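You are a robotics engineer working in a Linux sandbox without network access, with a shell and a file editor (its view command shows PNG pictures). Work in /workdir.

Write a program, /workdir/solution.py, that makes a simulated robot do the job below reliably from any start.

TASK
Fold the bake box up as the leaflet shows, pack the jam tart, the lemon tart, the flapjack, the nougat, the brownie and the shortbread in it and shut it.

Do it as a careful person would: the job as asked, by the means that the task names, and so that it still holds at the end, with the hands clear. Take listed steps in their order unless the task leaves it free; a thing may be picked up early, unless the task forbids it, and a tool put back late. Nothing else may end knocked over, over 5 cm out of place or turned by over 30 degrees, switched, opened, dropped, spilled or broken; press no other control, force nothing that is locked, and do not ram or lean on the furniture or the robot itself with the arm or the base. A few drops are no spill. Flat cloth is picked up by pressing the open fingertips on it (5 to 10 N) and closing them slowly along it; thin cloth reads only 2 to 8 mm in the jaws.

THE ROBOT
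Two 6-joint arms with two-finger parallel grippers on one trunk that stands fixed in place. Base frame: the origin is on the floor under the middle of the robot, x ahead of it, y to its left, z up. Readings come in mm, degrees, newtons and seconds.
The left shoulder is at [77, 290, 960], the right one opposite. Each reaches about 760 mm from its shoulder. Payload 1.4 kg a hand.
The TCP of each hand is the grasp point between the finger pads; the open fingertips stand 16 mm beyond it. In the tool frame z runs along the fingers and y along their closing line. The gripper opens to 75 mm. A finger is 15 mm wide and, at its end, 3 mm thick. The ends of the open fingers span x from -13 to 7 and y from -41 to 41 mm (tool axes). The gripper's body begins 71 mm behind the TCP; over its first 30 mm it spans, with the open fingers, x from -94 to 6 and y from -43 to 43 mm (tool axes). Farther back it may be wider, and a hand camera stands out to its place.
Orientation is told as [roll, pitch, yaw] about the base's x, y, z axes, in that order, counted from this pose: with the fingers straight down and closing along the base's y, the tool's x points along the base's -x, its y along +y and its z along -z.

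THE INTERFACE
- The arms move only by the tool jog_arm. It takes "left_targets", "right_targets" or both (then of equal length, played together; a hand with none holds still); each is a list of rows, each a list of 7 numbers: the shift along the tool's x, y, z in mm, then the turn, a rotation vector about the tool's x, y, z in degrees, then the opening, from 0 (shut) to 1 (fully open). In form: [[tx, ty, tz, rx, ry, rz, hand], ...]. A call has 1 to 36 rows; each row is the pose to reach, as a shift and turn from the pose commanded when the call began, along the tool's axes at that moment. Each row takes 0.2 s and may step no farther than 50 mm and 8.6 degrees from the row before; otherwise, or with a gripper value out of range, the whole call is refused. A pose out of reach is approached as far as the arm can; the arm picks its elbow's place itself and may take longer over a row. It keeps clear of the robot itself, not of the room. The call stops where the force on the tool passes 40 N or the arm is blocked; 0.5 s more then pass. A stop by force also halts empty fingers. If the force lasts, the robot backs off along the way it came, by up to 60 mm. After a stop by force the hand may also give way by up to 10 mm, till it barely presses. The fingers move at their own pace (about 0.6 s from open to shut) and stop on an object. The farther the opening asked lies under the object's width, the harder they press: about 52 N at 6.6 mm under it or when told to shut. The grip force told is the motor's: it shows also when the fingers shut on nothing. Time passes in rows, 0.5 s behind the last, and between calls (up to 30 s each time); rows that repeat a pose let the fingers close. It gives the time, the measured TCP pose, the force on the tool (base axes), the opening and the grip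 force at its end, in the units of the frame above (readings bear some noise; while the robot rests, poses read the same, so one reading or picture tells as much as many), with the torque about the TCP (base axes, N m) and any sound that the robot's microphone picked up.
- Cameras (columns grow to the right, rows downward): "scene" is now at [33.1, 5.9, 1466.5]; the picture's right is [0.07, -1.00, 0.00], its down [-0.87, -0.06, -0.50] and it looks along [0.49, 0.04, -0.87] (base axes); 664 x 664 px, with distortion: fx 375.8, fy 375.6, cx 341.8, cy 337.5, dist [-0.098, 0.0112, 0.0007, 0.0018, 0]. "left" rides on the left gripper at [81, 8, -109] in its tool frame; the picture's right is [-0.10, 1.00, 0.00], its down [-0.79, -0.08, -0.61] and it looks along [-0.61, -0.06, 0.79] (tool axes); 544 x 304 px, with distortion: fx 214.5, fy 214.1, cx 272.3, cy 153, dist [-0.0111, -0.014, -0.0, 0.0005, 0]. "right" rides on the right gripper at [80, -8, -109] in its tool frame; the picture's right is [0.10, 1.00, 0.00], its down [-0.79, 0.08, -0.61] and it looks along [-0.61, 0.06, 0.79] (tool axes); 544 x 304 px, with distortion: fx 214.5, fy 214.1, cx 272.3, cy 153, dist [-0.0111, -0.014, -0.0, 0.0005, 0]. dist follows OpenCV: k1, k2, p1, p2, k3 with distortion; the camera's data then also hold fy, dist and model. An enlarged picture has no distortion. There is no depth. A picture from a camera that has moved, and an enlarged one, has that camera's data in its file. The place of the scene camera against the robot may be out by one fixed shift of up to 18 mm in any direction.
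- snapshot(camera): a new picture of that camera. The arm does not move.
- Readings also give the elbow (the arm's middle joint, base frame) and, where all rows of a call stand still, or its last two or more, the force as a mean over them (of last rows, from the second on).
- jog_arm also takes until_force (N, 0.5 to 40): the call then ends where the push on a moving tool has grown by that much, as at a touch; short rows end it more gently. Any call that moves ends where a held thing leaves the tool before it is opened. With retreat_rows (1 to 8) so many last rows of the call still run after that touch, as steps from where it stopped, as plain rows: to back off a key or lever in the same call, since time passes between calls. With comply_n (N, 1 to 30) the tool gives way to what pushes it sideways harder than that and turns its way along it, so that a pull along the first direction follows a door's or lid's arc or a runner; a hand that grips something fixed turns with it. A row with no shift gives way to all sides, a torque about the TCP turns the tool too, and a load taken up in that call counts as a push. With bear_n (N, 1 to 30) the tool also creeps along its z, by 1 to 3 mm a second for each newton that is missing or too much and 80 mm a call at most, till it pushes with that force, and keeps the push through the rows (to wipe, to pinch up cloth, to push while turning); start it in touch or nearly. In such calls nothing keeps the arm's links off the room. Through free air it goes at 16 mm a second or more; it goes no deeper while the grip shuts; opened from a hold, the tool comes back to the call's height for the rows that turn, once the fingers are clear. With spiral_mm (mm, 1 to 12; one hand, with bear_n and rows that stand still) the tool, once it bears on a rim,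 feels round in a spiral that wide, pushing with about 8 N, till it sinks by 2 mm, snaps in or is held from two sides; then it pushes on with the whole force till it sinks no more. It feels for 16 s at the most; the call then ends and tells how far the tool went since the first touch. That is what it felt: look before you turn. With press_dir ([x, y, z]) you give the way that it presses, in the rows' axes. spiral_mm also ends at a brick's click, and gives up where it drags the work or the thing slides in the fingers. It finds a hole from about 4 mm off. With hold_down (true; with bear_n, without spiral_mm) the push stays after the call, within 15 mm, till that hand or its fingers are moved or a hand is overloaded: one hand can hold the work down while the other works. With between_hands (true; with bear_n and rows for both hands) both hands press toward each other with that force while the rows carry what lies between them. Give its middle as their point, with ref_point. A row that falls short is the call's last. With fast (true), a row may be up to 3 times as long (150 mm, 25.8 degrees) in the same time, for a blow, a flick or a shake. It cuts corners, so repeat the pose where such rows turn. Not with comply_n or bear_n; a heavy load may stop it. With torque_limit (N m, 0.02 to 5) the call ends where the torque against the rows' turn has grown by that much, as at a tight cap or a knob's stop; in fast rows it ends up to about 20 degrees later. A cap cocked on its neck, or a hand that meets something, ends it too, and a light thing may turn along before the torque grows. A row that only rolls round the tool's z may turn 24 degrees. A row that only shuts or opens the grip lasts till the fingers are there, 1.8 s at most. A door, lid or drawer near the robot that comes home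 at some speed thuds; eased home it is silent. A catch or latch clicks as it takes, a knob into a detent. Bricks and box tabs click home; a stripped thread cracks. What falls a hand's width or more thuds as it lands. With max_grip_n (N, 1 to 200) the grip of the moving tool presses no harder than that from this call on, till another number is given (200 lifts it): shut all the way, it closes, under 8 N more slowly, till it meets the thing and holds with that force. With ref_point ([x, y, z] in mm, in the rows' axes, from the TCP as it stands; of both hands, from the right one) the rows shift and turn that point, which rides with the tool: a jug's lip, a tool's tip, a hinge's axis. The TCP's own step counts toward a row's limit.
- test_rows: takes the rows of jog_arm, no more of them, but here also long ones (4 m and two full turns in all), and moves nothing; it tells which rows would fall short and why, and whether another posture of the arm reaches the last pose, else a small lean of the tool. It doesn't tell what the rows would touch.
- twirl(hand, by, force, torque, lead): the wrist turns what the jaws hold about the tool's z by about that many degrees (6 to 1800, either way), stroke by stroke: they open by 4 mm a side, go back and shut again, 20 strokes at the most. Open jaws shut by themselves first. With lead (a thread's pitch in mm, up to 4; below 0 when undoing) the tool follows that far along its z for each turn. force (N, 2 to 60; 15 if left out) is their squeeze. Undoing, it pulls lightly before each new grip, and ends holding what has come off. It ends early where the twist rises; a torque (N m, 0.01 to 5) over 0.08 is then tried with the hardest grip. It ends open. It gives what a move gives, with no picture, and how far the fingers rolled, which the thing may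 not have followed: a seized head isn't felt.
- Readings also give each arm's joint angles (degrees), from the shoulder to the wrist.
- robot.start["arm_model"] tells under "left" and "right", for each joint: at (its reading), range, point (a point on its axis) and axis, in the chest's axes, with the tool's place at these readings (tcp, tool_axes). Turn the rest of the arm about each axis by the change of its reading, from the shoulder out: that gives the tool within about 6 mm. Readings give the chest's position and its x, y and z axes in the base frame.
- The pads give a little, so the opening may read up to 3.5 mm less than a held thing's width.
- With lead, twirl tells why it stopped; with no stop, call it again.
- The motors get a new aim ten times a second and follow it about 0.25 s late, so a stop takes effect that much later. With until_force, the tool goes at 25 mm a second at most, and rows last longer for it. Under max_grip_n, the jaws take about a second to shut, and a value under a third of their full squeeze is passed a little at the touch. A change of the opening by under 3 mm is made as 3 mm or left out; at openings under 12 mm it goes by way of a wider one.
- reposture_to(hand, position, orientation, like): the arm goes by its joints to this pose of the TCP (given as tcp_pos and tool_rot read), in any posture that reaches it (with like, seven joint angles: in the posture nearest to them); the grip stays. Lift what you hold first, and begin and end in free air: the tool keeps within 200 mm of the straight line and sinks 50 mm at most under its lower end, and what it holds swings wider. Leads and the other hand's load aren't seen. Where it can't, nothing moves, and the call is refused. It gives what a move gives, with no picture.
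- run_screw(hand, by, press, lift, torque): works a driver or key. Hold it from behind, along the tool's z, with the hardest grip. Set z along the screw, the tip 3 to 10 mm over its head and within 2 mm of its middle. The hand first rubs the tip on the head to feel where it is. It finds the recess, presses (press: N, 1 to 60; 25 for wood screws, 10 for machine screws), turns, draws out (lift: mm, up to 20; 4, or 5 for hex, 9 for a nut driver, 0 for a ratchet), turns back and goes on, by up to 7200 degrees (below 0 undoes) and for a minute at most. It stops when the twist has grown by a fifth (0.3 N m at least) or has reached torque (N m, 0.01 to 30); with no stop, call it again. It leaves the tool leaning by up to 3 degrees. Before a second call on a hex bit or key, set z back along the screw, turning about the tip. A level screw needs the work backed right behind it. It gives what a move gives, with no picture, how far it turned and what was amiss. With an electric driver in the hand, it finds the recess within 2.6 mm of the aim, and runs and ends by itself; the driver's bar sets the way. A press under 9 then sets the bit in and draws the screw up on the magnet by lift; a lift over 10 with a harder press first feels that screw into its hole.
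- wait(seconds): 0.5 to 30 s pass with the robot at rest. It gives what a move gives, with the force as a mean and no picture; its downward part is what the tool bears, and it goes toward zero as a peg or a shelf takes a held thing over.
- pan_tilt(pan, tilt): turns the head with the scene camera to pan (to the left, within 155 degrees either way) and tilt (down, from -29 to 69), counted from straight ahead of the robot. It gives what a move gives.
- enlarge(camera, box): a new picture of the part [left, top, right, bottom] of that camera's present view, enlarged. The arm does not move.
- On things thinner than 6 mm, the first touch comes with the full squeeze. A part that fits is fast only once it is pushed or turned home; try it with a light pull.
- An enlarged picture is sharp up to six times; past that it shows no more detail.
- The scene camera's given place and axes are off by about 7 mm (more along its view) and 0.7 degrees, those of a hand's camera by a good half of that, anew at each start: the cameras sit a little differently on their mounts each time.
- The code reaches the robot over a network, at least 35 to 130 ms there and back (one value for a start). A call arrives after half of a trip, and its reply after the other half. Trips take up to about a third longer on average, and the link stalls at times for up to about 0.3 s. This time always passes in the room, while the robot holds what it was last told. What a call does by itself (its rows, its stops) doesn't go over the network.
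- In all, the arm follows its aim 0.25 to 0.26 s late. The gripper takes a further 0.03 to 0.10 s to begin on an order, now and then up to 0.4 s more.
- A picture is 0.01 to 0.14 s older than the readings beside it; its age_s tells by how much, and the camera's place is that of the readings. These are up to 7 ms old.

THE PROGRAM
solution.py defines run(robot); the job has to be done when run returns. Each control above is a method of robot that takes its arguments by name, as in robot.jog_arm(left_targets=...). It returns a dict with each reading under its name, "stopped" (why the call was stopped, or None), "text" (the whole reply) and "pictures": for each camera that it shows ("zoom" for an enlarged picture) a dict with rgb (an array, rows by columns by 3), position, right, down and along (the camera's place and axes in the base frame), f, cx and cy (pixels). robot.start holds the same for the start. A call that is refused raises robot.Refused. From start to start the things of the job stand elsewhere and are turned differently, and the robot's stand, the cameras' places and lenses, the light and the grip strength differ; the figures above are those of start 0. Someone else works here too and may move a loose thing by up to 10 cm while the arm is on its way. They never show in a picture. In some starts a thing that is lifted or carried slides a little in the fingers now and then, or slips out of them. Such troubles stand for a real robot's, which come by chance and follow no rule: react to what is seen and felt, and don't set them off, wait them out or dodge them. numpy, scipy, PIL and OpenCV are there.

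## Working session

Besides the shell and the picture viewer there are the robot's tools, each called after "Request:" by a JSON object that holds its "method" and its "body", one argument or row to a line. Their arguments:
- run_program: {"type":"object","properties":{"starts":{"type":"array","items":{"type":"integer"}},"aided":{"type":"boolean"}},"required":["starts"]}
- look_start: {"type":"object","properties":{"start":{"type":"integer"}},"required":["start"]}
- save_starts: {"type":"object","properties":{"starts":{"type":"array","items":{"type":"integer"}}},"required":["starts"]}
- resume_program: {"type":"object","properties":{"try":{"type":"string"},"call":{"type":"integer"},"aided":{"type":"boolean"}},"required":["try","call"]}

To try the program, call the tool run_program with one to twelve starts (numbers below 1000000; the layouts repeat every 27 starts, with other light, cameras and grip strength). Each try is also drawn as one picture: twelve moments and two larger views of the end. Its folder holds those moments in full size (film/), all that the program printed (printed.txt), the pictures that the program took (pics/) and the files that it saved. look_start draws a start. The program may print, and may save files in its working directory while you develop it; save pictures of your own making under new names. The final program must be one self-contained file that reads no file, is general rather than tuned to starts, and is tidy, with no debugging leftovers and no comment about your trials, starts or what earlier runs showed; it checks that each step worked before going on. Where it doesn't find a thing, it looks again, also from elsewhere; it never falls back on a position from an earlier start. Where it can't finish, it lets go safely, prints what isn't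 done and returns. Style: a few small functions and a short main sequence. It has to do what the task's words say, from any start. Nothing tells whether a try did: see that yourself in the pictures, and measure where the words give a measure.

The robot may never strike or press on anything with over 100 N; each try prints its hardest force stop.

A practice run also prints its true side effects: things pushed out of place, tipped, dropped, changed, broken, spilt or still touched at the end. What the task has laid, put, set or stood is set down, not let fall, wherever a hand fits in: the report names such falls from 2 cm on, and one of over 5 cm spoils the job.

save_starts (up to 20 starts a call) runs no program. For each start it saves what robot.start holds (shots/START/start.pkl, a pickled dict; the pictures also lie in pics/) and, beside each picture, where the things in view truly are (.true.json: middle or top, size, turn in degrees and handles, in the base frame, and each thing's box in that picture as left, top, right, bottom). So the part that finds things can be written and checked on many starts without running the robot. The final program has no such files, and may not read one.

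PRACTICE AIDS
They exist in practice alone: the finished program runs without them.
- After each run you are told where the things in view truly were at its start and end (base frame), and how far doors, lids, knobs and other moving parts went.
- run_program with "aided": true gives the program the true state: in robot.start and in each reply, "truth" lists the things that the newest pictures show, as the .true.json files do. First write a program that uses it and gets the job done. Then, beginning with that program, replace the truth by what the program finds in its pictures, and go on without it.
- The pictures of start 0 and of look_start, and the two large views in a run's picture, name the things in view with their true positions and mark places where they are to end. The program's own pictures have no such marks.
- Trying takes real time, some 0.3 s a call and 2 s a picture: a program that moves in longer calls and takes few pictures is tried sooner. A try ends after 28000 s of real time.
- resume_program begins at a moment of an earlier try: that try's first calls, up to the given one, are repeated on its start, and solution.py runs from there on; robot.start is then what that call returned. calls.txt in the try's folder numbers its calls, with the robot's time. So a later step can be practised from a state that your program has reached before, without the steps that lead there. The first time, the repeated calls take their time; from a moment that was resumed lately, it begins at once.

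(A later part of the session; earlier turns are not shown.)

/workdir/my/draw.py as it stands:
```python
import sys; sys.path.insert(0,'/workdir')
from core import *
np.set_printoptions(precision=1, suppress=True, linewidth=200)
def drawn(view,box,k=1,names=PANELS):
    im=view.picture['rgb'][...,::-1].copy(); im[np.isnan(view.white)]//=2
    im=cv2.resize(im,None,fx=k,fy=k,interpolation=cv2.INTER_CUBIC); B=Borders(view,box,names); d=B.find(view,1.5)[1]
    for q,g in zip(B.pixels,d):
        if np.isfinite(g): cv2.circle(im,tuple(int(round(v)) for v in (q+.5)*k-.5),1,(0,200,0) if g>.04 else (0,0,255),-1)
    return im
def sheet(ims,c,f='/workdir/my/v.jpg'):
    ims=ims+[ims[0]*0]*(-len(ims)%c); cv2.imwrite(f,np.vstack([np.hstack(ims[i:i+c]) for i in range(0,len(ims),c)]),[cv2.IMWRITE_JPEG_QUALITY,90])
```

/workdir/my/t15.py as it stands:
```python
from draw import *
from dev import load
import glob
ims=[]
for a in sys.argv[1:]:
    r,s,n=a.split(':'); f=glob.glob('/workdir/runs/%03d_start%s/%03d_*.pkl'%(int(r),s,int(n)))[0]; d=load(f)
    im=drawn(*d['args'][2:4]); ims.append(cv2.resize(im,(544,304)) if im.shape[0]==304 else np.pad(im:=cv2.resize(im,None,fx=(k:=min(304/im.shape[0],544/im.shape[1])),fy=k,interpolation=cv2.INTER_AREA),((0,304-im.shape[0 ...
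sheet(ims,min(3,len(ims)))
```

Request:
{"method": "run_program", "body": {
  "starts": [18,6,19,0,24,2,21,4],
  "aided": true
}}

```text
start 18: the program ran to its end; ended at 982 s after 318 calls; force stops 0; side effects: none; picture: runs/064_start18/film.png
truly, at the start (base frame, mm): bake box middle [405.0, 189.0, 741.0], turned -89.0 degrees; jam tart middle [385.0, -54.0, 752.0], turned -176.0 degrees; bake box inside top [407.0, 189.0, 743.0], turned -89.0 degrees; lemon tart middle [309.0, -53.0, 752.0], turned 172.0 degrees; flapjack middle [384.0, -129.0, 753.0], turned -177.0 degrees; nougat middle [308.0, -128.0, 754.0], turned 176.0 degrees; brownie middle [383.0, -204.0, 754.0], turned -173.0 degrees; shortbread middle [307.0, -203.0, 752.0], turned 174.0 degrees; baking tray middle [346.0, -129.0, 744.0], turned 179.0 degrees; bake box right front ear middle [304.0, 72.0, 741.0], turned to -0.0 degrees (shut 90.0, open 0.0); bake box front wall middle [305.0, 187.0, 741.0], turned to -0.0 degrees (shut 90.0, open 0.0); bake box right side middle [407.0, 73.0, 741.0], turned to 0.0 degrees (shut 90.0, open 0.0); bake box wall top middle [278.0, 186.0, 741.0], turned to -0.0 degrees (shut 90.0, open 0.0); bake box inner wall middle [251.0, 186.0, 741.0], turned to 0.0 degrees (shut 90.0, open 0.0); bake box right back ear middle [507.0, 75.0, 741.0], turned to 0.0 degrees (shut 90.0, open 0.0); bake box left front ear middle [300.0, 302.0, 741.0], turned to -0.0 degrees (shut 90.0, open 0.0)
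truly, at the end (base frame, mm): bake box middle [382.0, 221.0, 742.0], turned -18.0 degrees; jam tart middle [385.0, -54.0, 752.0], turned -176.0 degrees; bake box inside top [382.0, 222.0, 743.0], turned -18.0 degrees; lemon tart middle [309.0, -53.0, 752.0], turned 172.0 degrees; flapjack middle [384.0, -129.0, 753.0], turned -177.0 degrees; nougat middle [308.0, -128.0, 754.0], turned 176.0 degrees; brownie middle [383.0, -204.0, 754.0], turned -173.0 degrees; shortbread middle [307.0, -203.0, 752.0], turned 174.0 degrees; bake box left back ear middle [306.0, 344.0, 763.0], turned to -34.4 degrees (shut 90.0, open 0.0); bake box left lid wing middle [342.0, 441.0, 742.0], turned to 0.0 degrees (shut 90.0, open 0.0); bake box left side middle [291.0, 249.0, 765.0], turned to 82.1 degrees (shut 90.0, open 0.0); bake box lid middle [441.0, 407.0, 741.0], turned to 0.0 degrees (shut 90.0, open 0.0); bake box back wall middle [412.0, 316.0, 742.0], turned to -0.0 degrees (shut 90.0, open 0.0); bake box lid flap middle [468.0, 493.0, 742.0], turned to 0.0 degrees (shut 90.0, open 0.0); bake box right back ear middle [468.0, 270.0, 768.0], turned to 90.6 degrees (shut 90.0, open 0.0); bake box left front ear middle [246.0, 162.0, 762.0], turned to -35.8 degrees (shut 90.0, open 0.0)
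truly, parts that move: bake box right front ear turns from 90 (shut) to 0 (open) degrees: -0 at the start, -64 to -0 on the way, -31.4 at the end; bake box front wall turns from 90 (shut) to 0 (open) degrees: -0 at the start, -0 to 0.5 on the way, -0 at the end; bake box right side turns from 90 (shut) to 0 (open) degrees: 0 at the start, 0 to 156.4 on the way, 83.4 at the end; bake box wall top turns from 90 (shut) to 0 (open) degrees: -0 at the start, -0 to -0 on the way, 0 at the end; bake box inner wall turns from 90 (shut) to 0 (open) degrees: 0 at the start, 0 to 0 on the way, -0 at the end; bake box right back ear turns from 90 (shut) to 0 (open) degrees: 0 at the start, -63.9 to 152.7 on the way, 90.6 at the end; bake box left front ear turns from 90 (shut) to 0 (open) degrees: -0 at the start, -67.8 to -0 on the way, -35.8 at the end; bake box left side turns from 90 (shut) to 0 (open) degrees: 0 at the start, 0 to 157.5 on the way, 82.1 at the end
Not done from this step on: fold ear left back ear (the left back ear does not stay folded)

start 6: the program ran to its end; ended at 144 s after 62 calls; force stops 0; side effects: none; picture: runs/064_start6/film.png
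truly, at the start (base frame, mm): bake box middle [559.0, 244.0, 741.0], turned 32.0 degrees; jam tart middle [459.0, -244.0, 752.0], turned -14.0 degrees; bake box inside top [558.0, 246.0, 743.0], turned 32.0 degrees; lemon tart middle [531.0, -269.0, 752.0], turned -26.0 degrees; flapjack middle [484.0, -174.0, 753.0], turned -15.0 degrees; nougat middle [555.0, -199.0, 754.0], turned -22.0 degrees; brownie middle [508.0, -103.0, 754.0], turned -11.0 degrees; shortbread middle [580.0, -128.0, 752.0], turned -24.0 degrees; bake box left side middle [462.0, 183.0, 741.0], turned to 0.0 degrees (shut 90.0, open 0.0); bake box left back ear middle [409.0, 267.0, 741.0], turned to 0.0 degrees (shut 90.0, open 0.0); bake box left front ear middle [517.0, 96.0, 741.0], turned to -0.0 degrees (shut 90.0, open 0.0); bake box left lid wing middle [364.0, 356.0, 741.0], turned to 0.0 degrees (shut 90.0, open 0.0); bake box back wall middle [505.0, 329.0, 741.0], turned to -0.0 degrees (shut 90.0, open 0.0); bake box front wall middle [613.0, 160.0, 741.0], turned to -0.0 degrees (shut 90.0, open 0.0)
truly, at the end (base frame, mm): bake box middle [563.0, 269.0, 742.0], turned 30.0 degrees; jam tart middle [459.0, -244.0, 752.0], turned -14.0 degrees; bake box inside top [563.0, 270.0, 743.0], turned 30.0 degrees; lemon tart middle [531.0, -269.0, 752.0], turned -26.0 degrees; flapjack middle [484.0, -174.0, 753.0], turned -15.0 degrees; nougat middle [555.0, -199.0, 754.0], turned -22.0 degrees; brownie middle [508.0, -103.0, 754.0], turned -11.0 degrees; shortbread middle [580.0, -128.0, 752.0], turned -24.0 degrees; bake box left lid wing middle [373.0, 387.0, 742.0], turned to 0.0 degrees (shut 90.0, open 0.0); bake box lid flap middle [419.0, 515.0, 741.0], turned to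 0.0 degrees (shut 90.0, open 0.0); bake box lid middle [465.0, 437.0, 742.0], turned to -0.0 degrees (shut 90.0, open 0.0); bake box left back ear middle [414.0, 297.0, 742.0], turned to 0.0 degrees (shut 90.0, open 0.0); bake box back wall middle [513.0, 355.0, 742.0], turned to 0.0 degrees (shut 90.0, open 0.0); bake box right lid wing middle [553.0, 493.0, 742.0], turned to 0.0 degrees (shut 90.0, open 0.0); bake box left side middle [464.0, 211.0, 742.0], turned to 0.0 degrees (shut 90.0, open 0.0); baking tray middle [520.0, -186.0, 744.0], turned -19.0 degrees
truly, parts that move: bake box left side turns from 90 (shut) to 0 (open) degrees: 0 at the start, 0 to 0 on the way, 0 at the end; bake box left back ear turns from 90 (shut) to 0 (open) degrees: 0 at the start, 0 to 0 on the way, 0 at the end; bake box left front ear turns from 90 (shut) to 0 (open) degrees: -0 at the start, -0 to -0 on the way, 0 at the end; bake box left lid wing turns from 90 (shut) to 0 (open) degrees: 0 at the start, 0 to 0 on the way, 0 at the end; bake box back wall turns from 90 (shut) to 0 (open) degrees: -0 at the start, -0 to -0 on the way, 0 at the end; bake box front wall turns from 90 (shut) to 0 (open) degrees: -0 at the start, -0 to 0.1 on the way, 0.1 at the end; bake box lid flap turns from 90 (shut) to 0 (open) degrees: 0 at the start, 0 to 0 on the way, 0 at the end; bake box lid turns from 90 (shut) to 0 (open) degrees: 0 at the start, 0 to 0 on the way, -0 at the end
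Not done from this step on: fold flap left side (the box is not to be seen)

start 19: the program ran to its end; ended at 1145 s after 352 calls; force stops 0; side effects: none; picture: runs/064_start19/film.png
truly, at the start (base frame, mm): bake box middle [422.0, 251.0, 741.0], turned -122.0 degrees; jam tart middle [398.0, -165.0, 752.0], turned 29.0 degrees; bake box inside top [424.0, 250.0, 743.0], turned -122.0 degrees; lemon tart middle [468.0, -134.0, 752.0], turned 17.0 degrees; flapjack middle [368.0, -96.0, 753.0], turned 28.0 degrees; nougat middle [437.0, -66.0, 754.0], turned 21.0 degrees; brownie middle [337.0, -28.0, 754.0], turned 32.0 degrees; shortbread middle [407.0, 3.0, 752.0], turned 19.0 degrees; bake box right side middle [362.0, 153.0, 741.0], turned to 0.0 degrees (shut 90.0, open 0.0); bake box right front ear middle [275.0, 208.0, 741.0], turned to -0.0 degrees (shut 90.0, open 0.0); baking tray middle [402.0, -81.0, 744.0], turned 24.0 degrees; bake box right back ear middle [446.0, 101.0, 741.0], turned to 0.0 degrees (shut 90.0, open 0.0); bake box front wall middle [337.0, 304.0, 741.0], turned to -0.0 degrees (shut 90.0, open 0.0); bake box wall top middle [315.0, 318.0, 741.0], turned to -0.0 degrees (shut 90.0, open 0.0); bake box inner wall middle [292.0, 332.0, 741.0], turned to 0.0 degrees (shut 90.0, open 0.0); bake box back wall middle [508.0, 198.0, 741.0], turned to -0.0 degrees (shut 90.0, open 0.0)
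truly, at the end (base frame, mm): bake box middle [343.0, 278.0, 742.0], turned -7.0 degrees; jam tart middle [398.0, -165.0, 752.0], turned 29.0 degrees; bake box inside top [343.0, 279.0, 743.0], turned -7.0 degrees; lemon tart middle [468.0, -134.0, 752.0], turned 17.0 degrees; flapjack middle [368.0, -96.0, 753.0], turned 28.0 degrees; nougat middle [437.0, -66.0, 754.0], turned 21.0 degrees; brownie middle [337.0, -28.0, 754.0], turned 32.0 degrees; shortbread middle [407.0, 3.0, 752.0], turned 19.0 degrees; bake box left lid wing middle [261.0, 487.0, 742.0], turned to 0.1 degrees (shut 90.0, open 0.0); bake box left back ear middle [286.0, 357.0, 766.0], turned to 91.4 degrees (shut 90.0, open 0.0); bake box lid middle [365.0, 471.0, 741.0], turned to 0.0 degrees (shut 90.0, open 0.0); bake box left side middle [251.0, 288.0, 765.0], turned to 88.6 degrees (shut 90.0, open 0.0); bake box back wall middle [354.0, 377.0, 742.0], turned to -0.0 degrees (shut 90.0, open 0.0); bake box lid flap middle [376.0, 561.0, 742.0], turned to 0.1 degrees (shut 90.0, open 0.0); bake box right back ear middle [417.0, 344.0, 766.0], turned to 87.2 degrees (shut 90.0, open 0.0); bake box right lid wing middle [470.0, 462.0, 742.0], turned to 0.1 degrees (shut 90.0, open 0.0)
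truly, parts that move: bake box right side turns from 90 (shut) to 0 (open) degrees: 0 at the start, 0 to 157.8 on the way, 86.9 at the end; bake box right front ear turns from 90 (shut) to 0 (open) degrees: -0 at the start, -68.6 to 0.1 on the way, -34.8 at the end; bake box right back ear turns from 90 (shut) to 0 (open) degrees: 0 at the start, -68.6 to 147.6 on the way, 87.2 at the end; bake box front wall turns from 90 (shut) to 0 (open) degrees: -0 at the start, -0 to 0.2 on the way, 0 at the end; bake box wall top turns from 90 (shut) to 0 (open) degrees: -0 at the start, -0.2 to -0 on the way, -0.1 at the end; bake box inner wall turns from 90 (shut) to 0 (open) degrees: 0 at the start, 0 to 0.1 on the way, 0.1 at the end; bake box back wall turns from 90 (shut) to 0 (open) degrees: -0 at the start, -0.6 to 0.1 on the way, -0 at the end; bake box left front ear turns from 90 (shut) to 0 (open) degrees: -0 at the start, -78.4 to 129.1 on the way, 75.9 at the end
Not done from this step on: fold ear right front ear (the right front ear does not stay folded)

start 0: the program ran to its end; ended at 1160 s after 414 calls; force stops 1, the hardest at 40 N; side effects: none; picture: runs/064_start0/film.png
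truly, at the start (base frame, mm): bake box middle [484.0, 207.0, 741.0], turned -30.0 degrees; jam tart middle [346.0, -189.0, 752.0], turned -56.0 degrees; bake box inside top [485.0, 208.0, 743.0], turned -30.0 degrees; lemon tart middle [382.0, -256.0, 752.0], turned -68.0 degrees; flapjack middle [412.0, -153.0, 753.0], turned -57.0 degrees; nougat middle [448.0, -220.0, 754.0], turned -64.0 degrees; brownie middle [478.0, -117.0, 754.0], turned -53.0 degrees; shortbread middle [514.0, -184.0, 752.0], turned -66.0 degrees; bake box left front ear middle [333.0, 176.0, 741.0], turned to -0.0 degrees (shut 90.0, open 0.0); bake box inner wall middle [406.0, 74.0, 741.0], turned to 0.0 degrees (shut 90.0, open 0.0); bake box wall top middle [420.0, 97.0, 741.0], turned to -0.0 degrees (shut 90.0, open 0.0); bake box front wall middle [433.0, 120.0, 741.0], turned to -0.0 degrees (shut 90.0, open 0.0); bake box left side middle [384.0, 265.0, 741.0], turned to 0.0 degrees (shut 90.0, open 0.0); bake box right front ear middle [531.0, 60.0, 741.0], turned to -0.0 degrees (shut 90.0, open 0.0); bake box left back ear middle [435.0, 351.0, 741.0], turned to 0.0 degrees (shut 90.0, open 0.0); bake box right side middle [583.0, 149.0, 741.0], turned to 0.0 degrees (shut 90.0, open 0.0)
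truly, at the end (base frame, mm): bake box middle [369.0, 124.0, 742.0], turned -9.0 degrees; jam tart middle [346.0, -189.0, 752.0], turned -56.0 degrees; bake box inside top [369.0, 125.0, 743.0], turned -9.0 degrees; lemon tart middle [382.0, -256.0, 752.0], turned -68.0 degrees; flapjack middle [412.0, -153.0, 753.0], turned -57.0 degrees; nougat middle [448.0, -220.0, 754.0], turned -64.0 degrees; brownie middle [478.0, -117.0, 754.0], turned -53.0 degrees; shortbread middle [514.0, -184.0, 752.0], turned -66.0 degrees; bake box left lid wing middle [297.0, 336.0, 742.0], turned to 0.2 degrees (shut 90.0, open 0.0); bake box lid flap middle [414.0, 406.0, 742.0], turned to 0.0 degrees (shut 90.0, open 0.0); bake box lid middle [400.0, 316.0, 741.0], turned to 0.0 degrees (shut 90.0, open 0.0); bake box left back ear middle [316.0, 205.0, 764.0], turned to 93.5 degrees (shut 90.0, open 0.0); bake box back wall middle [385.0, 223.0, 742.0], turned to -0.0 degrees (shut 90.0, open 0.0); baking tray middle [430.0, -187.0, 744.0], turned -61.0 degrees; bake box right lid wing middle [504.0, 303.0, 742.0], turned to 0.3 degrees (shut 90.0, open 0.0); bake box left side middle [279.0, 138.0, 765.0], turned to 91.2 degrees (shut 90.0, open 0.0)
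truly, parts that move: bake box left front ear turns from 90 (shut) to 0 (open) degrees: -0 at the start, -51.8 to 131.7 on the way, 76.6 at the end; bake box inner wall turns from 90 (shut) to 0 (open) degrees: 0 at the start, 0 to 78.9 on the way, 41.1 at the end; bake box wall top turns from 90 (shut) to 0 (open) degrees: -0 at the start, -0 to 15.8 on the way, 5.1 at the end; bake box front wall turns from 90 (shut) to 0 (open) degrees: -0 at the start, -0.3 to 0.4 on the way, -0 at the end; bake box left side turns from 90 (shut) to 0 (open) degrees: 0 at the start, 0 to 155.4 on the way, 91.2 at the end; bake box right front ear turns from 90 (shut) to 0 (open) degrees: -0 at the start, -40.1 to 135.7 on the way, 70.2 at the end; bake box left back ear turns from 90 (shut) to 0 (open) degrees: 0 at the start, -52.2 to 158.4 on the way, 93.5 at the end; bake box right side turns from 90 (shut) to 0 (open) degrees: 0 at the start, 0 to 152.1 on the way, 89.4 at the end
Not done from this step on: roll front (the inner wall does not go down)

start 24: the program ran to its end; ended at 1459 s after 513 calls; force stops 1, the hardest at 46 N; side effects: none; picture: runs/064_start24/film.png
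truly, at the start (base frame, mm): bake box middle [287.0, 206.0, 741.0], turned -101.0 degrees; jam tart middle [341.0, -10.0, 752.0], turned -178.0 degrees; bake box inside top [288.0, 206.0, 743.0], turned -101.0 degrees; lemon tart middle [266.0, -5.0, 752.0], turned 170.0 degrees; flapjack middle [337.0, -85.0, 753.0], turned -179.0 degrees; nougat middle [261.0, -80.0, 754.0], turned 174.0 degrees; brownie middle [332.0, -160.0, 754.0], turned -175.0 degrees; shortbread middle [256.0, -155.0, 752.0], turned 172.0 degrees; bake box right side middle [265.0, 93.0, 741.0], turned to 0.0 degrees (shut 90.0, open 0.0); bake box right front ear middle [164.0, 113.0, 741.0], turned to -0.0 degrees (shut 90.0, open 0.0); baking tray middle [299.0, -83.0, 744.0], turned 177.0 degrees; bake box right back ear middle [363.0, 75.0, 741.0], turned to 0.0 degrees (shut 90.0, open 0.0); bake box front wall middle [188.0, 226.0, 741.0], turned to -0.0 degrees (shut 90.0, open 0.0); bake box back wall middle [385.0, 187.0, 741.0], turned to -0.0 degrees (shut 90.0, open 0.0); bake box wall top middle [162.0, 231.0, 741.0], turned to -0.0 degrees (shut 90.0, open 0.0); bake box inner wall middle [136.0, 236.0, 741.0], turned to -0.0 degrees (shut 90.0, open 0.0)
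truly, at the end (base frame, mm): bake box middle [514.0, 73.0, 742.0], turned 3.0 degrees; jam tart middle [341.0, -11.0, 752.0], turned -178.0 degrees; bake box inside top [514.0, 74.0, 743.0], turned 3.0 degrees; lemon tart middle [266.0, -6.0, 752.0], turned 170.0 degrees; flapjack middle [337.0, -85.0, 753.0], turned -179.0 degrees; nougat middle [261.0, -81.0, 754.0], turned 174.0 degrees; brownie middle [332.0, -160.0, 754.0], turned -175.0 degrees; shortbread middle [256.0, -156.0, 752.0], turned 172.0 degrees; bake box left lid wing middle [398.0, 265.0, 742.0], turned to 0.1 degrees (shut 90.0, open 0.0); bake box lid flap middle [498.0, 358.0, 742.0], turned to 0.0 degrees (shut 90.0, open 0.0); baking tray middle [299.0, -83.0, 744.0], turned 177.0 degrees; bake box lid middle [503.0, 268.0, 742.0], turned to -0.0 degrees (shut 90.0, open 0.0); bake box left back ear middle [445.0, 141.0, 765.0], turned to 91.6 degrees (shut 90.0, open 0.0)
truly, parts that move: bake box right side turns from 90 (shut) to 0 (open) degrees: 0 at the start, 0 to 160.5 on the way, 91.5 at the end; bake box right front ear turns from 90 (shut) to 0 (open) degrees: -0 at the start, -77.7 to 131.9 on the way, 87.7 at the end; bake box right back ear turns from 90 (shut) to 0 (open) degrees: 0 at the start, -77.6 to 152.2 on the way, 89.3 at the end; bake box front wall turns from 90 (shut) to 0 (open) degrees: -0 at the start, -0.1 to 90.6 on the way, 89.5 at the end; bake box back wall turns from 90 (shut) to 0 (open) degrees: -0 at the start, -0.4 to 0.4 on the way, 0 at the end; bake box wall top turns from 90 (shut) to 0 (open) degrees: -0 at the start, -0 to 97.7 on the way, 81.8 at the end; bake box inner wall turns from 90 (shut) to 0 (open) degrees: -0 at the start, -4.4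 to 109.1 on the way, 97.2 at the end; bake box left front ear turns from 90 (shut) to 0 (open) degrees: -0 at the start, -32.3 to 142.1 on the way, 89.6 at the end
Not done from this step on: roll front (the wall top does not stay folded)

start 2: the program ran to its end; ended at 1614 s after 560 calls; force stops 1, the hardest at 73 N; side effects: none; picture: runs/064_start2/film.png
truly, at the start (base frame, mm): bake box middle [393.0, 192.0, 741.0], turned 7.0 degrees; jam tart middle [399.0, -97.0, 752.0], turned -138.0 degrees; bake box inside top [392.0, 194.0, 743.0], turned 7.0 degrees; lemon tart middle [339.0, -143.0, 752.0], turned -150.0 degrees; flapjack middle [444.0, -157.0, 753.0], turned -139.0 degrees; nougat middle [384.0, -203.0, 754.0], turned -146.0 degrees; brownie middle [489.0, -217.0, 754.0], turned -135.0 degrees; shortbread middle [429.0, -263.0, 752.0], turned -148.0 degrees; baking tray middle [414.0, -180.0, 744.0], turned -143.0 degrees; bake box left front ear middle [291.0, 77.0, 741.0], turned to -0.0 degrees (shut 90.0, open 0.0); bake box left side middle [278.0, 178.0, 741.0], turned to 0.0 degrees (shut 90.0, open 0.0); bake box front wall middle [405.0, 92.0, 741.0], turned to -0.0 degrees (shut 90.0, open 0.0); bake box wall top middle [408.0, 66.0, 741.0], turned to -0.0 degrees (shut 90.0, open 0.0); bake box inner wall middle [411.0, 40.0, 741.0], turned to 0.0 degrees (shut 90.0, open 0.0); bake box left back ear middle [267.0, 277.0, 741.0], turned to 0.0 degrees (shut 90.0, open 0.0); bake box back wall middle [381.0, 292.0, 741.0], turned to -0.0 degrees (shut 90.0, open 0.0)
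truly, at the end (base frame, mm): bake box middle [408.0, 146.0, 742.0], turned -13.0 degrees; jam tart middle [399.0, -97.0, 752.0], turned -138.0 degrees; bake box inside top [408.0, 148.0, 743.0], turned -13.0 degrees; lemon tart middle [339.0, -143.0, 752.0], turned -150.0 degrees; flapjack middle [444.0, -157.0, 753.0], turned -139.0 degrees; nougat middle [384.0, -203.0, 754.0], turned -146.0 degrees; brownie middle [489.0, -217.0, 754.0], turned -135.0 degrees; shortbread middle [429.0, -263.0, 752.0], turned -148.0 degrees; bake box left lid wing middle [348.0, 363.0, 742.0], turned to 0.2 degrees (shut 90.0, open 0.0); bake box lid flap middle [470.0, 425.0, 742.0], turned to 0.0 degrees (shut 90.0, open 0.0); bake box left back ear middle [360.0, 232.0, 765.0], turned to 90.2 degrees (shut 90.0, open 0.0); bake box lid middle [450.0, 337.0, 741.0], turned to 0.0 degrees (shut 90.0, open 0.0); bake box back wall middle [429.0, 244.0, 741.0], turned to -0.0 degrees (shut 90.0, open 0.0); bake box left side middle [318.0, 166.0, 765.0], turned to 90.6 degrees (shut 90.0, open 0.0); baking tray middle [414.0, -180.0, 744.0], turned -143.0 degrees; bake box right back ear middle [491.0, 213.0, 765.0], turned to 68.0 degrees (shut 90.0, open 0.0)
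truly, parts that move: bake box left front ear turns from 90 (shut) to 0 (open) degrees: -0 at the start, -60.5 to 126.6 on the way, 86.9 at the end; bake box left side turns from 90 (shut) to 0 (open) degrees: 0 at the start, 0 to 155.2 on the way, 90.6 at the end; bake box front wall turns from 90 (shut) to 0 (open) degrees: -0 at the start, -0 to 86.6 on the way, 36.8 at the end; bake box wall top turns from 90 (shut) to 0 (open) degrees: -0 at the start, -0 to 94.9 on the way, 44 at the end; bake box inner wall turns from 90 (shut) to 0 (open) degrees: 0 at the start, -2.9 to 66.1 on the way, 39 at the end; bake box left back ear turns from 90 (shut) to 0 (open) degrees: 0 at the start, -60.4 to 153.4 on the way, 90.2 at the end; bake box back wall turns from 90 (shut) to 0 (open) degrees: -0 at the start, -0.4 to 2.6 on the way, -0 at the end; bake box left lid wing turns from 90 (shut) to 0 (open) degrees: 0 at the start, 0 to 0.2 on the way, 0.2 at the end
Not done from this step on: roll front (the inner wall does not go down)

start 21: the program ran to its end; ended at 891 s after 301 calls; force stops 1, the hardest at 40 N; side effects: none; picture: runs/064_start21/film.png
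truly, at the start (base frame, mm): bake box middle [297.0, 150.0, 741.0], turned -28.0 degrees; jam tart middle [323.0, -101.0, 752.0], turned 177.0 degrees; bake box inside top [298.0, 152.0, 743.0], turned -28.0 degrees; lemon tart middle [248.0, -91.0, 752.0], turned 165.0 degrees; flapjack middle [313.0, -176.0, 753.0], turned 176.0 degrees; nougat middle [238.0, -166.0, 754.0], turned 169.0 degrees; brownie middle [303.0, -250.0, 754.0], turned -180.0 degrees; shortbread middle [228.0, -240.0, 752.0], turned 167.0 degrees; bake box front wall middle [249.0, 62.0, 741.0], turned to -0.0 degrees (shut 90.0, open 0.0); bake box wall top middle [237.0, 38.0, 741.0], turned to -0.0 degrees (shut 90.0, open 0.0); bake box inner wall middle [224.0, 15.0, 741.0], turned to 0.0 degrees (shut 90.0, open 0.0); bake box right front ear middle [350.0, 6.0, 741.0], turned to -0.0 degrees (shut 90.0, open 0.0); bake box right side middle [398.0, 96.0, 741.0], turned to 0.0 degrees (shut 90.0, open 0.0); bake box left front ear middle [147.0, 115.0, 741.0], turned to -0.0 degrees (shut 90.0, open 0.0); baking tray middle [275.0, -171.0, 744.0], turned 172.0 degrees; bake box left side middle [195.0, 205.0, 741.0], turned to -0.0 degrees (shut 90.0, open 0.0)
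truly, at the end (base frame, mm): bake box middle [380.0, 168.0, 742.0], turned -14.0 degrees; jam tart middle [323.0, -101.0, 752.0], turned 177.0 degrees; bake box inside top [381.0, 169.0, 743.0], turned -14.0 degrees; lemon tart middle [248.0, -91.0, 752.0], turned 165.0 degrees; flapjack middle [313.0, -176.0, 753.0], turned 176.0 degrees; nougat middle [238.0, -166.0, 754.0], turned 169.0 degrees; brownie middle [303.0, -250.0, 754.0], turned -180.0 degrees; shortbread middle [228.0, -240.0, 752.0], turned 167.0 degrees; bake box left lid wing middle [328.0, 386.0, 742.0], turned to 0.2 degrees (shut 90.0, open 0.0); bake box left back ear middle [332.0, 256.0, 769.0], turned to 88.9 degrees (shut 90.0, open 0.0); bake box lid flap middle [452.0, 444.0, 742.0], turned to 0.0 degrees (shut 90.0, open 0.0); bake box lid middle [429.0, 357.0, 741.0], turned to 0.0 degrees (shut 90.0, open 0.0); baking tray middle [275.0, -171.0, 744.0], turned 172.0 degrees; bake box left side middle [288.0, 191.0, 765.0], turned to 81.4 degrees (shut 90.0, open 0.0); bake box back wall middle [405.0, 265.0, 742.0], turned to 0.0 degrees (shut 90.0, open 0.0); bake box right back ear middle [465.0, 227.0, 767.0], turned to 77.7 degrees (shut 90.0, open 0.0)
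truly, parts that move: bake box front wall turns from 90 (shut) to 0 (open) degrees: -0 at the start, -0.1 to 0.1 on the way, -0.1 at the end; bake box wall top turns from 90 (shut) to 0 (open) degrees: -0 at the start, -0 to 19.3 on the way, 18.3 at the end; bake box inner wall turns from 90 (shut) to 0 (open) degrees: 0 at the start, -1.4 to 0 on the way, -0.8 at the end; bake box right front ear turns from 90 (shut) to 0 (open) degrees: -0 at the start, -77.8 to 138.6 on the way, 66.3 at the end; bake box right side turns from 90 (shut) to 0 (open) degrees: 0 at the start, 0 to 160.7 on the way, 85.3 at the end; bake box left front ear turns from 90 (shut) to 0 (open) degrees: -0 at the start, -47.6 to 156.2 on the way, 88.6 at the end; bake box left side turns from 90 (shut) to 0 (open) degrees: -0 at the start, -0 to 151.5 on the way, 81.4 at the end; bake box left lid wing turns from 90 (shut) to 0 (open) degrees: 0 at the start, 0 to 0.2 on the way, 0.2 at the end
Not done from this step on: fold flap wall top (the box is not where it was)

start 4: the program ran to its end; ended at 1233 s after 398 calls; force stops 0; side effects: bake shortbread broken; picture: runs/064_start4/film.png
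truly, at the start (base frame, mm): bake box middle [462.0, 114.0, 741.0], turned -40.0 degrees; jam tart middle [435.0, -348.0, 752.0], turned 24.0 degrees; bake box inside top [463.0, 115.0, 743.0], turned -40.0 degrees; lemon tart middle [506.0, -323.0, 752.0], turned 12.0 degrees; flapjack middle [410.0, -277.0, 753.0], turned 23.0 degrees; nougat middle [482.0, -252.0, 754.0], turned 16.0 degrees; brownie middle [385.0, -206.0, 754.0], turned 27.0 degrees; shortbread middle [457.0, -181.0, 752.0], turned 14.0 degrees; bake box left front ear middle [308.0, 109.0, 741.0], turned to -0.0 degrees (shut 90.0, open 0.0); bake box inner wall middle [364.0, -4.0, 741.0], turned to 0.0 degrees (shut 90.0, open 0.0); bake box wall top middle [381.0, 16.0, 741.0], turned to -0.0 degrees (shut 90.0, open 0.0); bake box front wall middle [398.0, 37.0, 741.0], turned to -0.0 degrees (shut 90.0, open 0.0); bake box left side middle [373.0, 188.0, 741.0], turned to 0.0 degrees (shut 90.0, open 0.0); bake box right front ear middle [485.0, -38.0, 741.0], turned to -0.0 degrees (shut 90.0, open 0.0); bake box right side middle [550.0, 40.0, 741.0], turned to 0.0 degrees (shut 90.0, open 0.0); bake box left back ear middle [437.0, 264.0, 741.0], turned to 0.0 degrees (shut 90.0, open 0.0)
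truly, at the end (base frame, mm): bake box middle [405.0, -86.0, 747.0], turned -67.0 degrees; jam tart middle [431.0, -370.0, 752.0], turned 48.0 degrees; bake box inside top [406.0, -85.0, 749.0], turned -67.0 degrees; lemon tart middle [473.0, -357.0, 758.0], turned -10.0 degrees; flapjack middle [411.0, -337.0, 753.0], turned 23.0 degrees; nougat middle [481.0, -323.0, 754.0], turned -15.0 degrees; brownie middle [386.0, -308.0, 754.0], turned 23.0 degrees; shortbread middle [495.0, -256.0, 750.0], turned 26.0 degrees; bake box right front ear middle [360.0, -227.0, 772.0], turned to -35.1 degrees (shut 90.0, open 0.0); bake box inner wall middle [264.0, -147.0, 747.0], turned to 0.1 degrees (shut 90.0, open 0.0); baking tray middle [435.0, -263.0, 744.0], turned 22.0 degrees; bake box wall top middle [288.0, -136.0, 747.0], turned to -0.5 degrees (shut 90.0, open 0.0); bake box front wall middle [313.0, -126.0, 747.0], turned to -0.5 degrees (shut 90.0, open 0.0); bake box right side middle [442.0, -173.0, 775.0], turned to 78.1 degrees (shut 90.0, open 0.0); bake box left front ear middle [273.0, -23.0, 767.0], turned to -38.7 degrees (shut 90.0, open 0.0)
truly, parts that move: bake box left front ear turns from 90 (shut) to 0 (open) degrees: -0 at the start, -70.4 to -0 on the way, -38.7 at the end; bake box inner wall turns from 90 (shut) to 0 (open) degrees: 0 at the start, 0 to 0.1 on the way, 0.1 at the end; bake box wall top turns from 90 (shut) to 0 (open) degrees: -0 at the start, -0.5 to 1.1 on the way, -0.5 at the end; bake box front wall turns from 90 (shut) to 0 (open) degrees: -0 at the start, -7.9 to 5.1 on the way, -0.5 at the end; bake box left side turns from 90 (shut) to 0 (open) degrees: 0 at the start, 0 to 158.2 on the way, 93.2 at the end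; bake box right front ear turns from 90 (shut) to 0 (open) degrees: -0 at the start, -69.7 to -0 on the way, -35.1 at the end; bake box right side turns from 90 (shut) to 0 (open) degrees: 0 at the start, 0 to 158 on the way, 78.1 at the end; bake box left back ear turns from 90 (shut) to 0 (open) degrees: 0 at the start, -70.4 to 0 on the way, -39.1 at the end
Not done from this step on: fold ear right front ear (the box is not where it was)
```

```bash
cd /workdir; cut -c1-125 runs/064_start18/log.txt | head -75
```

```text
  0 #0 == get_ready () |  [405 189 -89   0] 
 65 #32 cal 8 rms 0.38 |   
 65 #33 == fold_flap ('left side', 84) |   
 65 #33 plan 25 left (1, 0, 0) None |   
100 #36   look1 1.00 [0 8 1] z0.1 t0.3 LS=5 |   
113 #39   stroke 21.1/22.0 chord 64.2 | LS 15  g 57.5 f 0
119 #43   look2 1.00 [0 9 1] z-0.2 t0.3 LS=15 |   
132 #46   stroke 21.3/23.4 chord 57.4 | LS 68  g 50.6 f 5
137 #50   look3 0.96 [ 0 10  1] z0.1 t0.3 LS=35 | LS 35  
151 #53   stroke 21.9/30.0 chord 42.8 | LS 107 [405 193 -89   0] g 36.8 f 0
157 #57   look4 0.99 [0 9 1] z0.1 t0.3 LS=57 | LS 58  
169 #61   over 28.0 [-0.3, 1.1, 17.5] | LS 134  g 27.6 f 0
175 #65   look5 1.00 [-1 12  1] z-0.3 t0.2 LS=72 | LS 71  
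192 #69   over 34.6 [0.8, 3.2, 25.6] | LFE -14 LS 141 LBE -14 [405 196 -90   0] g 35.2 f 4
199 #73   look6 0.99 [-1 10  1] z-0.0 t0.3 LS=77 | LFE -1 LS 78 LBE -1 [403 200 -90   0] 
216 #77   over 36.7 [0.1, 2.0, 25.2] | LFE -34 LS 148 LBE -34 [403 202 -90   0] g 37.7 f 4
222 #81   look7 0.82 [0 9 1] z-0.1 t0.4 LS=80 | LFE -14 LS 81 LBE -14 [400 209 -91   0] 
240 #85   over 37.8 [0.3, 3.1, 25.3] | LFE -64 LS 156 LBE -64  g 38.0 f 2
246 #89   look8 0.83 [-1  9  2] z0.1 t0.4 LS=83 | LFE -30 LS 83 LBE -30 [396 222 -93   0] 
263 #93   over 37.8 [1.9, 3.9, 26.7] | LFE -68 LS 158 LBE -68 [396 224 -93   0] g 37.5 f 0
270 #97   look9 0.84 [-1  9  1] z-0.2 t0.4 LS=85 | LFE -36 LS 86 LBE -36 [393 236 -94   0] 
270 #97 == fold_flap ('right side', 84) |   
270 #97 plan 25 left (-1, 0, 0) None |   
277 #100   look10 0.87 [-3  5  1] z0.7 t0.5 RS=1 |   
290 #103   stroke 20.9/21.8 chord 65.0 | RS 40 [393 234 -94   0] g 61.0 f 7
296 #107   look11 0.87 [-3  6  1] z0.5 t0.7 RS=11 | RS 17  
309 #110   stroke 21.1/22.7 chord 59.1 | RS 74 [393 232 -94   0] g 51.8 f 3
315 #114   look12 0.87 [-3  9  1] z1.0 t0.8 RS=31 | RS 39  
329 #117   stroke 19.9/28.6 chord 46.4 | RS 108 [392 229 -93   0] g 38.4 f 0
335 #121   look13 0.87 [-2  6  1] z1.0 t0.4 RS=55 | RS 58  
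349 #125   over 26.9 [-0.2, -0.5, 16.7] | RS 135  g 27.4 f 1
355 #129   look14 0.84 [-3  7  1] z1.2 t0.6 RS=66 | RS 70 [392 227 -93   0] 
373 #133   over 31.9 [0.4, -3.7, 22.5] | RFE -23 RS 146 RBE -24  g 32.7 f 5
380 #137   look15 0.81 [-2  3  1] z0.3 t0.3 RS=74 | RFE -9 RS 79 RBE -9 [385 219 -92   0] 
398 #141   over 35.4 [0.1, -2.3, 22.5] | RFE -33 RS 150 RBE -34  g 36.1 f 4
404 #145   look16 0.77 [-3  2  1] z-0.1 t0.2 RS=74 | RFE -14 RS 82 RBE -15 [378 206 -91   0] 
423 #149   over 35.4 [0.4, -3.5, 21.5] | RFE -39 RS 151 RBE -39 [378 204 -91   0] g 36.1 f 5
430 #153   look17 0.75 [-2  4  1] z0.4 t0.2 RS=83 | RFE -18 RS 83 RBE -18 [372 191 -89   0] 
447 #157   over 37.8 [0.6, -5.0, 22.4] | RFE -64 RS 156 RBE -64  g 37.3 f 2
455 #161   look18 0.72 [-2  3  1] z0.9 t0.3 RS=85 | RFE -32 RS 85 RBE -32 [366 177 -88   0] 
455 #161 == fold_ear ('right back ear',) |   
455 #161 plan 12 -> 23 (array([404. , 220.2, -76.6]), 'left', ('left side', 1, 0)) |   
471 #164   look19 0.87 [1 7 2] z0.1 t0.4  |   
481 #166   slid | LS 90 [406 216 -78   0] g 2.8 f 8
484 #169   look20 0.86 [1 5 1] z2.6 t0.8  |   
484 #169 plan -34 -> 23 (array([386.5, 220.7, -16.7]), 'left', ('left side', 1, 0)) |   
490 #172   look21 0.85 [0 3 1] z2.9 t0.9  |   
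500 #174   slid |  [381 218 -18   1] g 2.8 f 8
504 #177   look22 0.85 [3 6 1] z0.7 t1.3  |   
504 #177 plan 23 left (180, 0, 180, 12) ((-40, -115), 330, -20) |   
516 #181   look23 0.74 [-2  5  1] z0.3 t1.3  |   
527 #185   look24 0.79 [-7  7  0] z0.4 t0.6 RBE=1 |   
547 #190   look25 0.81 [-7 11  0] z2.2 t0.8 RBE=-25 | RS 91 RBE -23  
568 #195   look26 0.82 [ 0 10  2] z2.9 t0.6 RBE=94 | RS 83 RBE 91  
568 #195 == fold_ear ('left back ear',) |   
590 #198 plan 24 left (180, 0.6, 0, 0) ((40, -115), 30, 15) |  [381 220 -18   0] 
597 #201   look27 0.90 [-1  4  2] z0.3 t0.3  |   
607 #205   look28 0.96 [ 1 12  1] z3.3 t0.3 LBE=-3 |   
626 #210   look29 0.90 [-3 13  1] z0.9 t0.9 LBE=4 | LS 82 LBE -34  
646 #215   look30 0.92 [-3 12  1] z1.6 t0.6 LBE=6 |   
666 #220   look31 0.92 [-3 12  1] z1.7 t0.7 LBE=6 |   
666 #220 TROUBLE the left back ear does not stay folded |   
682 #229   survey32 0.76 [-2  4  1] z0.0 t0.0 LBE=-37 |   
682 #229 == fold_ear ('left back ear',) |   
682 #229 plan 24 left (180, 0.6, 0, 0) ((40, -115), 30, 15) |   
697 #232   look33 0.91 [-2  5  2] z-0.1 t0.5  |   
706 #236   look34 0.95 [-3 14  1] z2.3 t0.8 LBE=2 |   
726 #241   look35 0.93 [-2 13  1] z2.1 t0.7 LBE=4 |   
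746 #246   look36 0.94 [-2 13  1] z1.5 t0.7 LBE=4 |   
766 #251   look37 0.91 [-2 13  1] z1.9 t0.7 LBE=8 |   
766 #251 TROUBLE the left back ear does not stay folded |   
782 #260   survey38 0.76 [-2  4  1] z0.0 t0.0 LBE=-37 |   
782 #260 == fold_ear ('left back ear',) |   
782 #260 plan 24 left (180, 0.6, 0, 0) ((40, -115), 30, 15) |   
796 #263   look39 0.91 [0 4 2] z0.6 t0.5  |   
```

```bash
cd /workdir; cat > lg.sh <<'E'
#!/bin/bash
# lg.sh run start from-pattern count
awk -v p="$3" '$0~p{f=1} f' runs/$(printf %03d $1)_start$2/log.txt | sed -e 's/array//; s/np.float64//g; s/[()'"'"',]//g; s/  */ /g; s/ | *$//; s/\[ /[/g' | cut -c1-${5:-130} | head -${4:-60}
E
chmod +x lg.sh; ./lg.sh 64 24 fold_ear 100; echo; ./lg.sh 64 6 fold_flap 14
```

```text
571 #210 == fold_ear left back ear
571 #210 plan 20 left 180 0.6 0 0 40 -115 180 30
593 #214 look27 0.78 [-4 3 1] z-0.4 t0.3
602 #218 look28 0.74 [-3 13 0] z0.7 t1.1 LBE=0
623 #223 look29 0.89 [-1 6 0] z0.8 t0.5 LBE=93 | LS 82 LBE 92 
623 #223 == fold_ear right front ear
644 #226 plan 7 -> 17 [400.6 276.6 -16.6] left right side -1 0
657 #229 look30 0.88 [0 1 1] z-4.4 t0.7
669 #231 slid | RS 88 [403 272 -17 1] g 2.7 f 10
672 #234 look31 0.88 [0 0 -1] z-2.9 t1.4
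672 #234 plan 12 -> 17 [363. 252.1 -8.5] left left side 1 0
682 #237 look32 0.90 [-10 8 0] z-3.6 t2.1
692 #239 slid | LS 87 [366 247 -9 0] g 2.7 f 7
695 #242 look33 0.88 [-5 5 0] z-0.7 t1.6
695 #242 plan 17 right 120 0 180 24 -40 100 30 0
706 #246 look34 0.85 [-3 6 0] z0.6 t1.2
717 #250 look35 0.94 [5 0 -2] z1.6 t0.7 RFE=-40
736 #255 look36 0.86 [8 -1 -1] z1.5 t0.9 RFE=81 | RFE 78 
736 #255 == fold_ear right back ear
752 #258 plan 23 left 180 0 180 12 -40 -115 330 -20
759 #261 look37 0.82 [-5 -1 0] z-1.3 t2.1
770 #265 look38 0.94 [0 6 1] z0.8 t0.4 RBE=-10
790 #270 look39 0.80 [4 5 1] z-6.8 t1.6 RBE=90 | RS 83 RBE 90 
790 #270 == fold_ear left front ear
808 #273 plan -2 -> 21 [409.6 292.3 31.7] left right side 1 0
820 #276 look40 0.72 [5 0 -3] z-0.9 t1.4
830 #278 slid | RS 88 [408 292 31 1] g 2.7 f 8
834 #281 look41 0.81 [4 7 -1] z-0.4 t1.1
834 #281 plan -2 -> 21 [411.9 199.7 40.3] left left side -1 0
842 #284 look42 0.93 [-3 0 0] z-4.4 t2.0
851 #286 slid | [414 195 40 1] g 2.7 f 8
855 #289 look43 0.94 [-2 -1 0] z-6.2 t1.3
855 #289 plan 21 right 180 0 150 24 40 100 300 0
865 #293 look44 0.82 [-2 2 0] z0.9 t0.9
874 #297 look45 0.94 [-1 -4 0] z2.1 t1.9 LFE=-15
894 #302 look46 0.84 [2 -3 -1] z-1.3 t1.4 LFE=94 | LFE 84 LS 81 
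894 #302 == fold_flap wall top 36
907 #305 plan 21 left -1 10 0 None
914 #308 look47 0.83 [1 0 0] z-0.9 t0.9 WT=1
929 #311 stroke 14.0/18.4 chord 62.7 | WT 22 IW 14 [416 193 40 0] g 56.4 f 6
936 #315 look48 0.83 [0 -2 0] z-1.6 t1.0 WT=12 | WT 6 IW -1 
950 #318 stroke 15.2/19.6 chord 58.8 | WT 36 IW 13 g 51.3 f 5
958 #322 look49 0.86 [1 0 0] z-1.4 t1.0 WT=16 | WT 15 IW -1 
972 #325 stroke 16.0/20.4 chord 57.7 | WT 48 IW 13 [419 190 40 0] g 51.3 f 4
980 #329 look50 0.89 [0 -4 0] z-3.3 t0.9 WT=33 | WT 22 IW -0 
994 #332 stroke 22.4/26.5 chord 48.3 | WT 57 IW 10 [415 193 40 0] g 42.8 f 10
1002 #336 look51 0.88 [2 -1 1] z-1.9 t0.9 WT=33 | WT 28 IW 1 
1017 #339 stroke 19.5/26.6 chord 48.0 | WT 85 IW 11 [417 192 40 0] g 39.1 f 0
1024 #343 look52 0.87 [1 -2 1] z-2.3 t0.8 WT=49 | WT 45 IW 1 
1024 #343 == raise_front
1024 #343 plan 14 right -1 24 50 35 48 0 0
1043 #347 look53 0.73 [-2 4 0] z0.7 t0.3
1053 #351 look54 0.97 [-1 -6 0] z0.8 t0.5 FW=-1 WT=50
1059 #352 pinched | IW 4 g 2.4 f 31
1066 #353 carried | RS 83 FW 68 WT 28 IW -4 [407 191 36 0] g 2.7 f 33
1070 #356 look55 0.89 [0 -7 -2] z1.4 t1.9 FW=37 WT=33 | WT 35 IW -1 
1070 #356 == square_side left side
1086 #359 plan 25 left left side -1 0 None | FW 35 
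1090 #362 look56 0.77 [10 5 -2] z-0.3 t0.5 LS=64
1097 #363 squared | LFE 89 LS 92 [422 191 33 0] g 3.1 f 15
1100 #366 look57 0.75 [-1 5 -2] z-2.9 t0.9 LS=82 | LFE 84 LS 89 
1100 #366 == square_side right side
1100 #366 plan 25 left right side 1 0 None
1107 #369 look58 0.38 [13 -1 -4] z0.2 t1.0 RS=90
1107 #369 TROUBLE the box is not where it was
1117 #376 survey59 0.81 [-4 0 0] z0.0 t0.0 RS=85
1117 #376 == square_side right side
1117 #376 plan 25 left right side 1 0 None
1130 #379 look60 0.71 [-1 2 1] z2.2 t1.8 RS=84
1136 #380 squared | RS 92 RFE 88 FW 29 [417 189 33 0] g 2.7 f 20
1139 #383 look61 0.79 [0 3 1] z2.6 t1.3 RS=93
1139 #383 == roll_front
1139 #383 plan -15 -> 17 [537.1 92.2 34. ] left left side -1 15
1152 #386 look62 0.88 [4 2 0] z1.1 t0.6
1164 #388 slid | [536 88 34 0] g 2.7 f 8
1167 #391 look63 0.92 [5 1 -1] z0.2 t0.6
1167 #391 plan -79 -> 17 [520.6 69.5 2.7] left left side -1 15
1175 #394 look64 0.91 [5 3 -1] z0.4 t0.9
1183 #396 slid | [512 70 3 1] g 2.7 f 7
1187 #399 look65 0.91 [5 0 -2] z0.9 t0.5
1187 #399 plan 17 right -1 20 0 -40 100 30 0
1199 #403 look66 0.90 [-1 4 0] z0.4 t0.2
1210 #407 look67 0.80 [-12 -15 2] z5.7 t1.2
1219 #413 STOP stopped in row 2 right hand: the force on the tool passed its limit at 46 N the reading | FW 24 WT 45 IW 1 LS 87 [5
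1219 #413 TROUBLE the right arm was stopped: stopped in row 2 right hand: the force on the tool passed its limit at 46 N the readi
1236 #424 survey68 0.74 [-1 2 0] z0.0 t0.0 FW=37 WT=43
1236 #424 == roll_front
1236 #424 plan 17 right -1 20 0 0 100 0 0
1251 #427 look69 0.89 [5 4 0] z0.2 t0.3
1262 #431 look70 0.85 [-25 -15 1] z-1.5 t0.5 | FW 32 
1272 #439 rolled | FW 90 WT 63 LFE 95 g 45.9 f 0
1276 #440 down | FW 72 WT 94 IW 13 LFE 89 LS 90 g 38.1 f 6
1283 #441 squeezed | WT 98 IW 7 g 0.0 f 40
1286 #442 TROUBLE the inner wall does not go down | FW 68 WT 67 IW 3 
1301 #451 survey71 0.76 [-1 2 0] z0.0 t0.0 FW=56 WT=51 | LS 88 
1301 #451 == roll_front
1301 #451 plan 17 right -1 20 0 0 100 0 0
1314 #454 look72 0.85 [2 3 0] z0.9 t0.5
1324 #458 look73 0.73 [-15 -9 -1] z0.3 t0.4 | FW 48 WT 56 LFE 86 
1336 #466 rolled | FW 74 WT 96 IW 9 LFE 92 LS 90 g 44.5 f 1

 62 #33 == fold_flap left side 84
 62 #33 plan -11 -> 24 [471. 265.4 -77.5] left -40 0 0 0
 96 #36 look1 0.99 [-8 -1 0] z-1.1 t0.2
105 #38 slid | [562 263 31 0] g 69.5 f 0
109 #41 look2 0.36 [-92 25 -119] z2.2 t0.4 | [563 269 30 0] 
109 #41 TROUBLE the box is not where it was
118 #48 survey3 0.19 [37 -11 -84] z0.0 t0.0 LS=66
118 #48 TROUBLE the box is not to be seen
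126 #54 survey4 0.18 [43 -12 -87] z0.0 t0.0 LS=64
126 #54 TROUBLE the box is not to be seen
135 #60 survey5 0.19 [36 -10 -84] z0.0 t0.0 LS=66
135 #60 TROUBLE the box is not to be seen
144 #62 END {LS: 0 LBE: 0 LFE: 0 LLW: 0 BW: 0 FW: 0 LF: 0 LID: 0 RLW: 0 RBE: 0 RS: 0 WT: 0 IW: 0 RFE: 0}
```

```bash
cd /workdir; ./lg.sh 64 4 fold_ear 60
```

```text
1014 #327 == fold_ear right front ear
1014 #327 plan 19 right 0 1 0 0 -40 160 60 30
1034 #331 look41 0.74 [7 4 2] z-6.3 t2.9
1044 #335 look42 0.61 [12 5 0] z-2.4 t1.1 RFE=-7 | LID 6 [401 -103 -63 6] 
1066 #340 look43 0.57 [4 -14 3] z1.7 t0.4 RFE=-37 | RS 77 
1089 #345 look44 0.49 [21 -17 5] z1.3 t1.6 RFE=-48 | FW 2 RFE -35 LID 12 BW 2 [407 -80 -65 14] 
1089 #345 TROUBLE the box is not where it was
1107 #354 survey45 0.62 [1 8 0] z0.0 t0.1 RFE=-46 | FW -0 LID 0 BW -0 RBE -21 [406 -85 -66 3] 
1107 #354 == fold_ear right front ear
1107 #354 plan 19 right 0 1 0 0 -40 160 0 30
1123 #357 look46 0.81 [3 8 0] z-4.9 t3.5
1132 #361 look47 0.54 [11 2 1] z-5.0 t2.0 RFE=-2 | LID 6 [406 -84 -66 6] 
1132 #361 TROUBLE the box is not where it was
1150 #370 survey48 0.63 [1 8 0] z0.0 t0.1 RFE=-46 | LLW 2 LID 0 [406 -85 -66 3] 
1150 #370 == fold_ear right front ear
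1150 #370 plan 19 right 0 1 0 0 -40 160 0 30
1165 #373 look49 0.82 [4 8 0] z-4.7 t3.5
1175 #377 look50 0.50 [11 4 1] z-4.8 t2.0 RFE=-3 | LID 6 [406 -85 -66 6] 
1175 #377 TROUBLE the box is not where it was
1192 #386 survey51 0.64 [1 8 0] z0.0 t0.1 RFE=-46 | LID 0 [405 -86 -66 3] 
1192 #386 == fold_ear right front ear
1192 #386 plan 19 right 0 1 0 0 -40 160 0 30
1205 #389 look52 0.81 [4 7 0] z-4.7 t3.5
1216 #393 look53 0.48 [10 5 1] z-4.8 t1.9 RFE=-39 | LID 6 [406 -86 -66 6] 
1216 #393 TROUBLE the box is not where it was
1233 #398 END {LFE: -39 IW: 0 WT: 0 FW: 0 LS: 93 RFE: -35 RS: 78 LBE: -39 LLW: 2 LID: 0 BW: 0 LF: 0 RLW: 0 RBE: -21} | LID 0 [405 
```

```bash
cd /workdir/my; python3 t15.py 64:18:28 64:18:24 64:24:39 64:24:43 64:24:50 64:24:56 64:24:58 64:24:67 64:24:70; cd ..; ./lg.sh 64 24 '^1336' 50 110
```

```text
1336 #466 rolled | FW 74 WT 96 IW 9 LFE 92 LS 90 g 44.5 f 1
1340 #467 down | FW 87 WT 80 IW 66 LFE 90 LS 92 g 37.4 f 0
1346 #468 squeezed | FW 90 WT 71 IW 109 LS 90 g 8.8 f 35
 heard: click click
1362 #475 look74 0.60 [-3 -8 0] z0.6 t1.5 FW=93 WT=98 | WT 81 IW 98 
1362 #475 TROUBLE the wall top does not stay folded
1381 #484 survey75 0.73 [-2 2 0] z0.0 t0.0 FW=86 WT=110
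1381 #484 == roll_front
1381 #484 plan 15 right -1 20 0 0 100 0 0
1395 #487 look76 0.81 [1 1 0] z4.6 t1.6
1405 #491 look77 0.66 [-12 -13 2] z-0.2 t0.4
1414 #499 rolled | g 44.2 f 0
1419 #500 down | g 37.7 f 0
1425 #501 squeezed | g 8.8 f 51
1441 #508 look78 0.58 [24 1 3] z1.7 t0.5 FW=85 WT=4
1441 #508 TROUBLE the wall top does not stay folded
1458 #513 END {RS: 92 RFE: 88 RBE: 89 FW: 90 BW: 0 WT: 82 IW: 97 LFE: 90 LS: 90 LBE: 92 LLW: 0 LID: 0 LF: 0 RL
```

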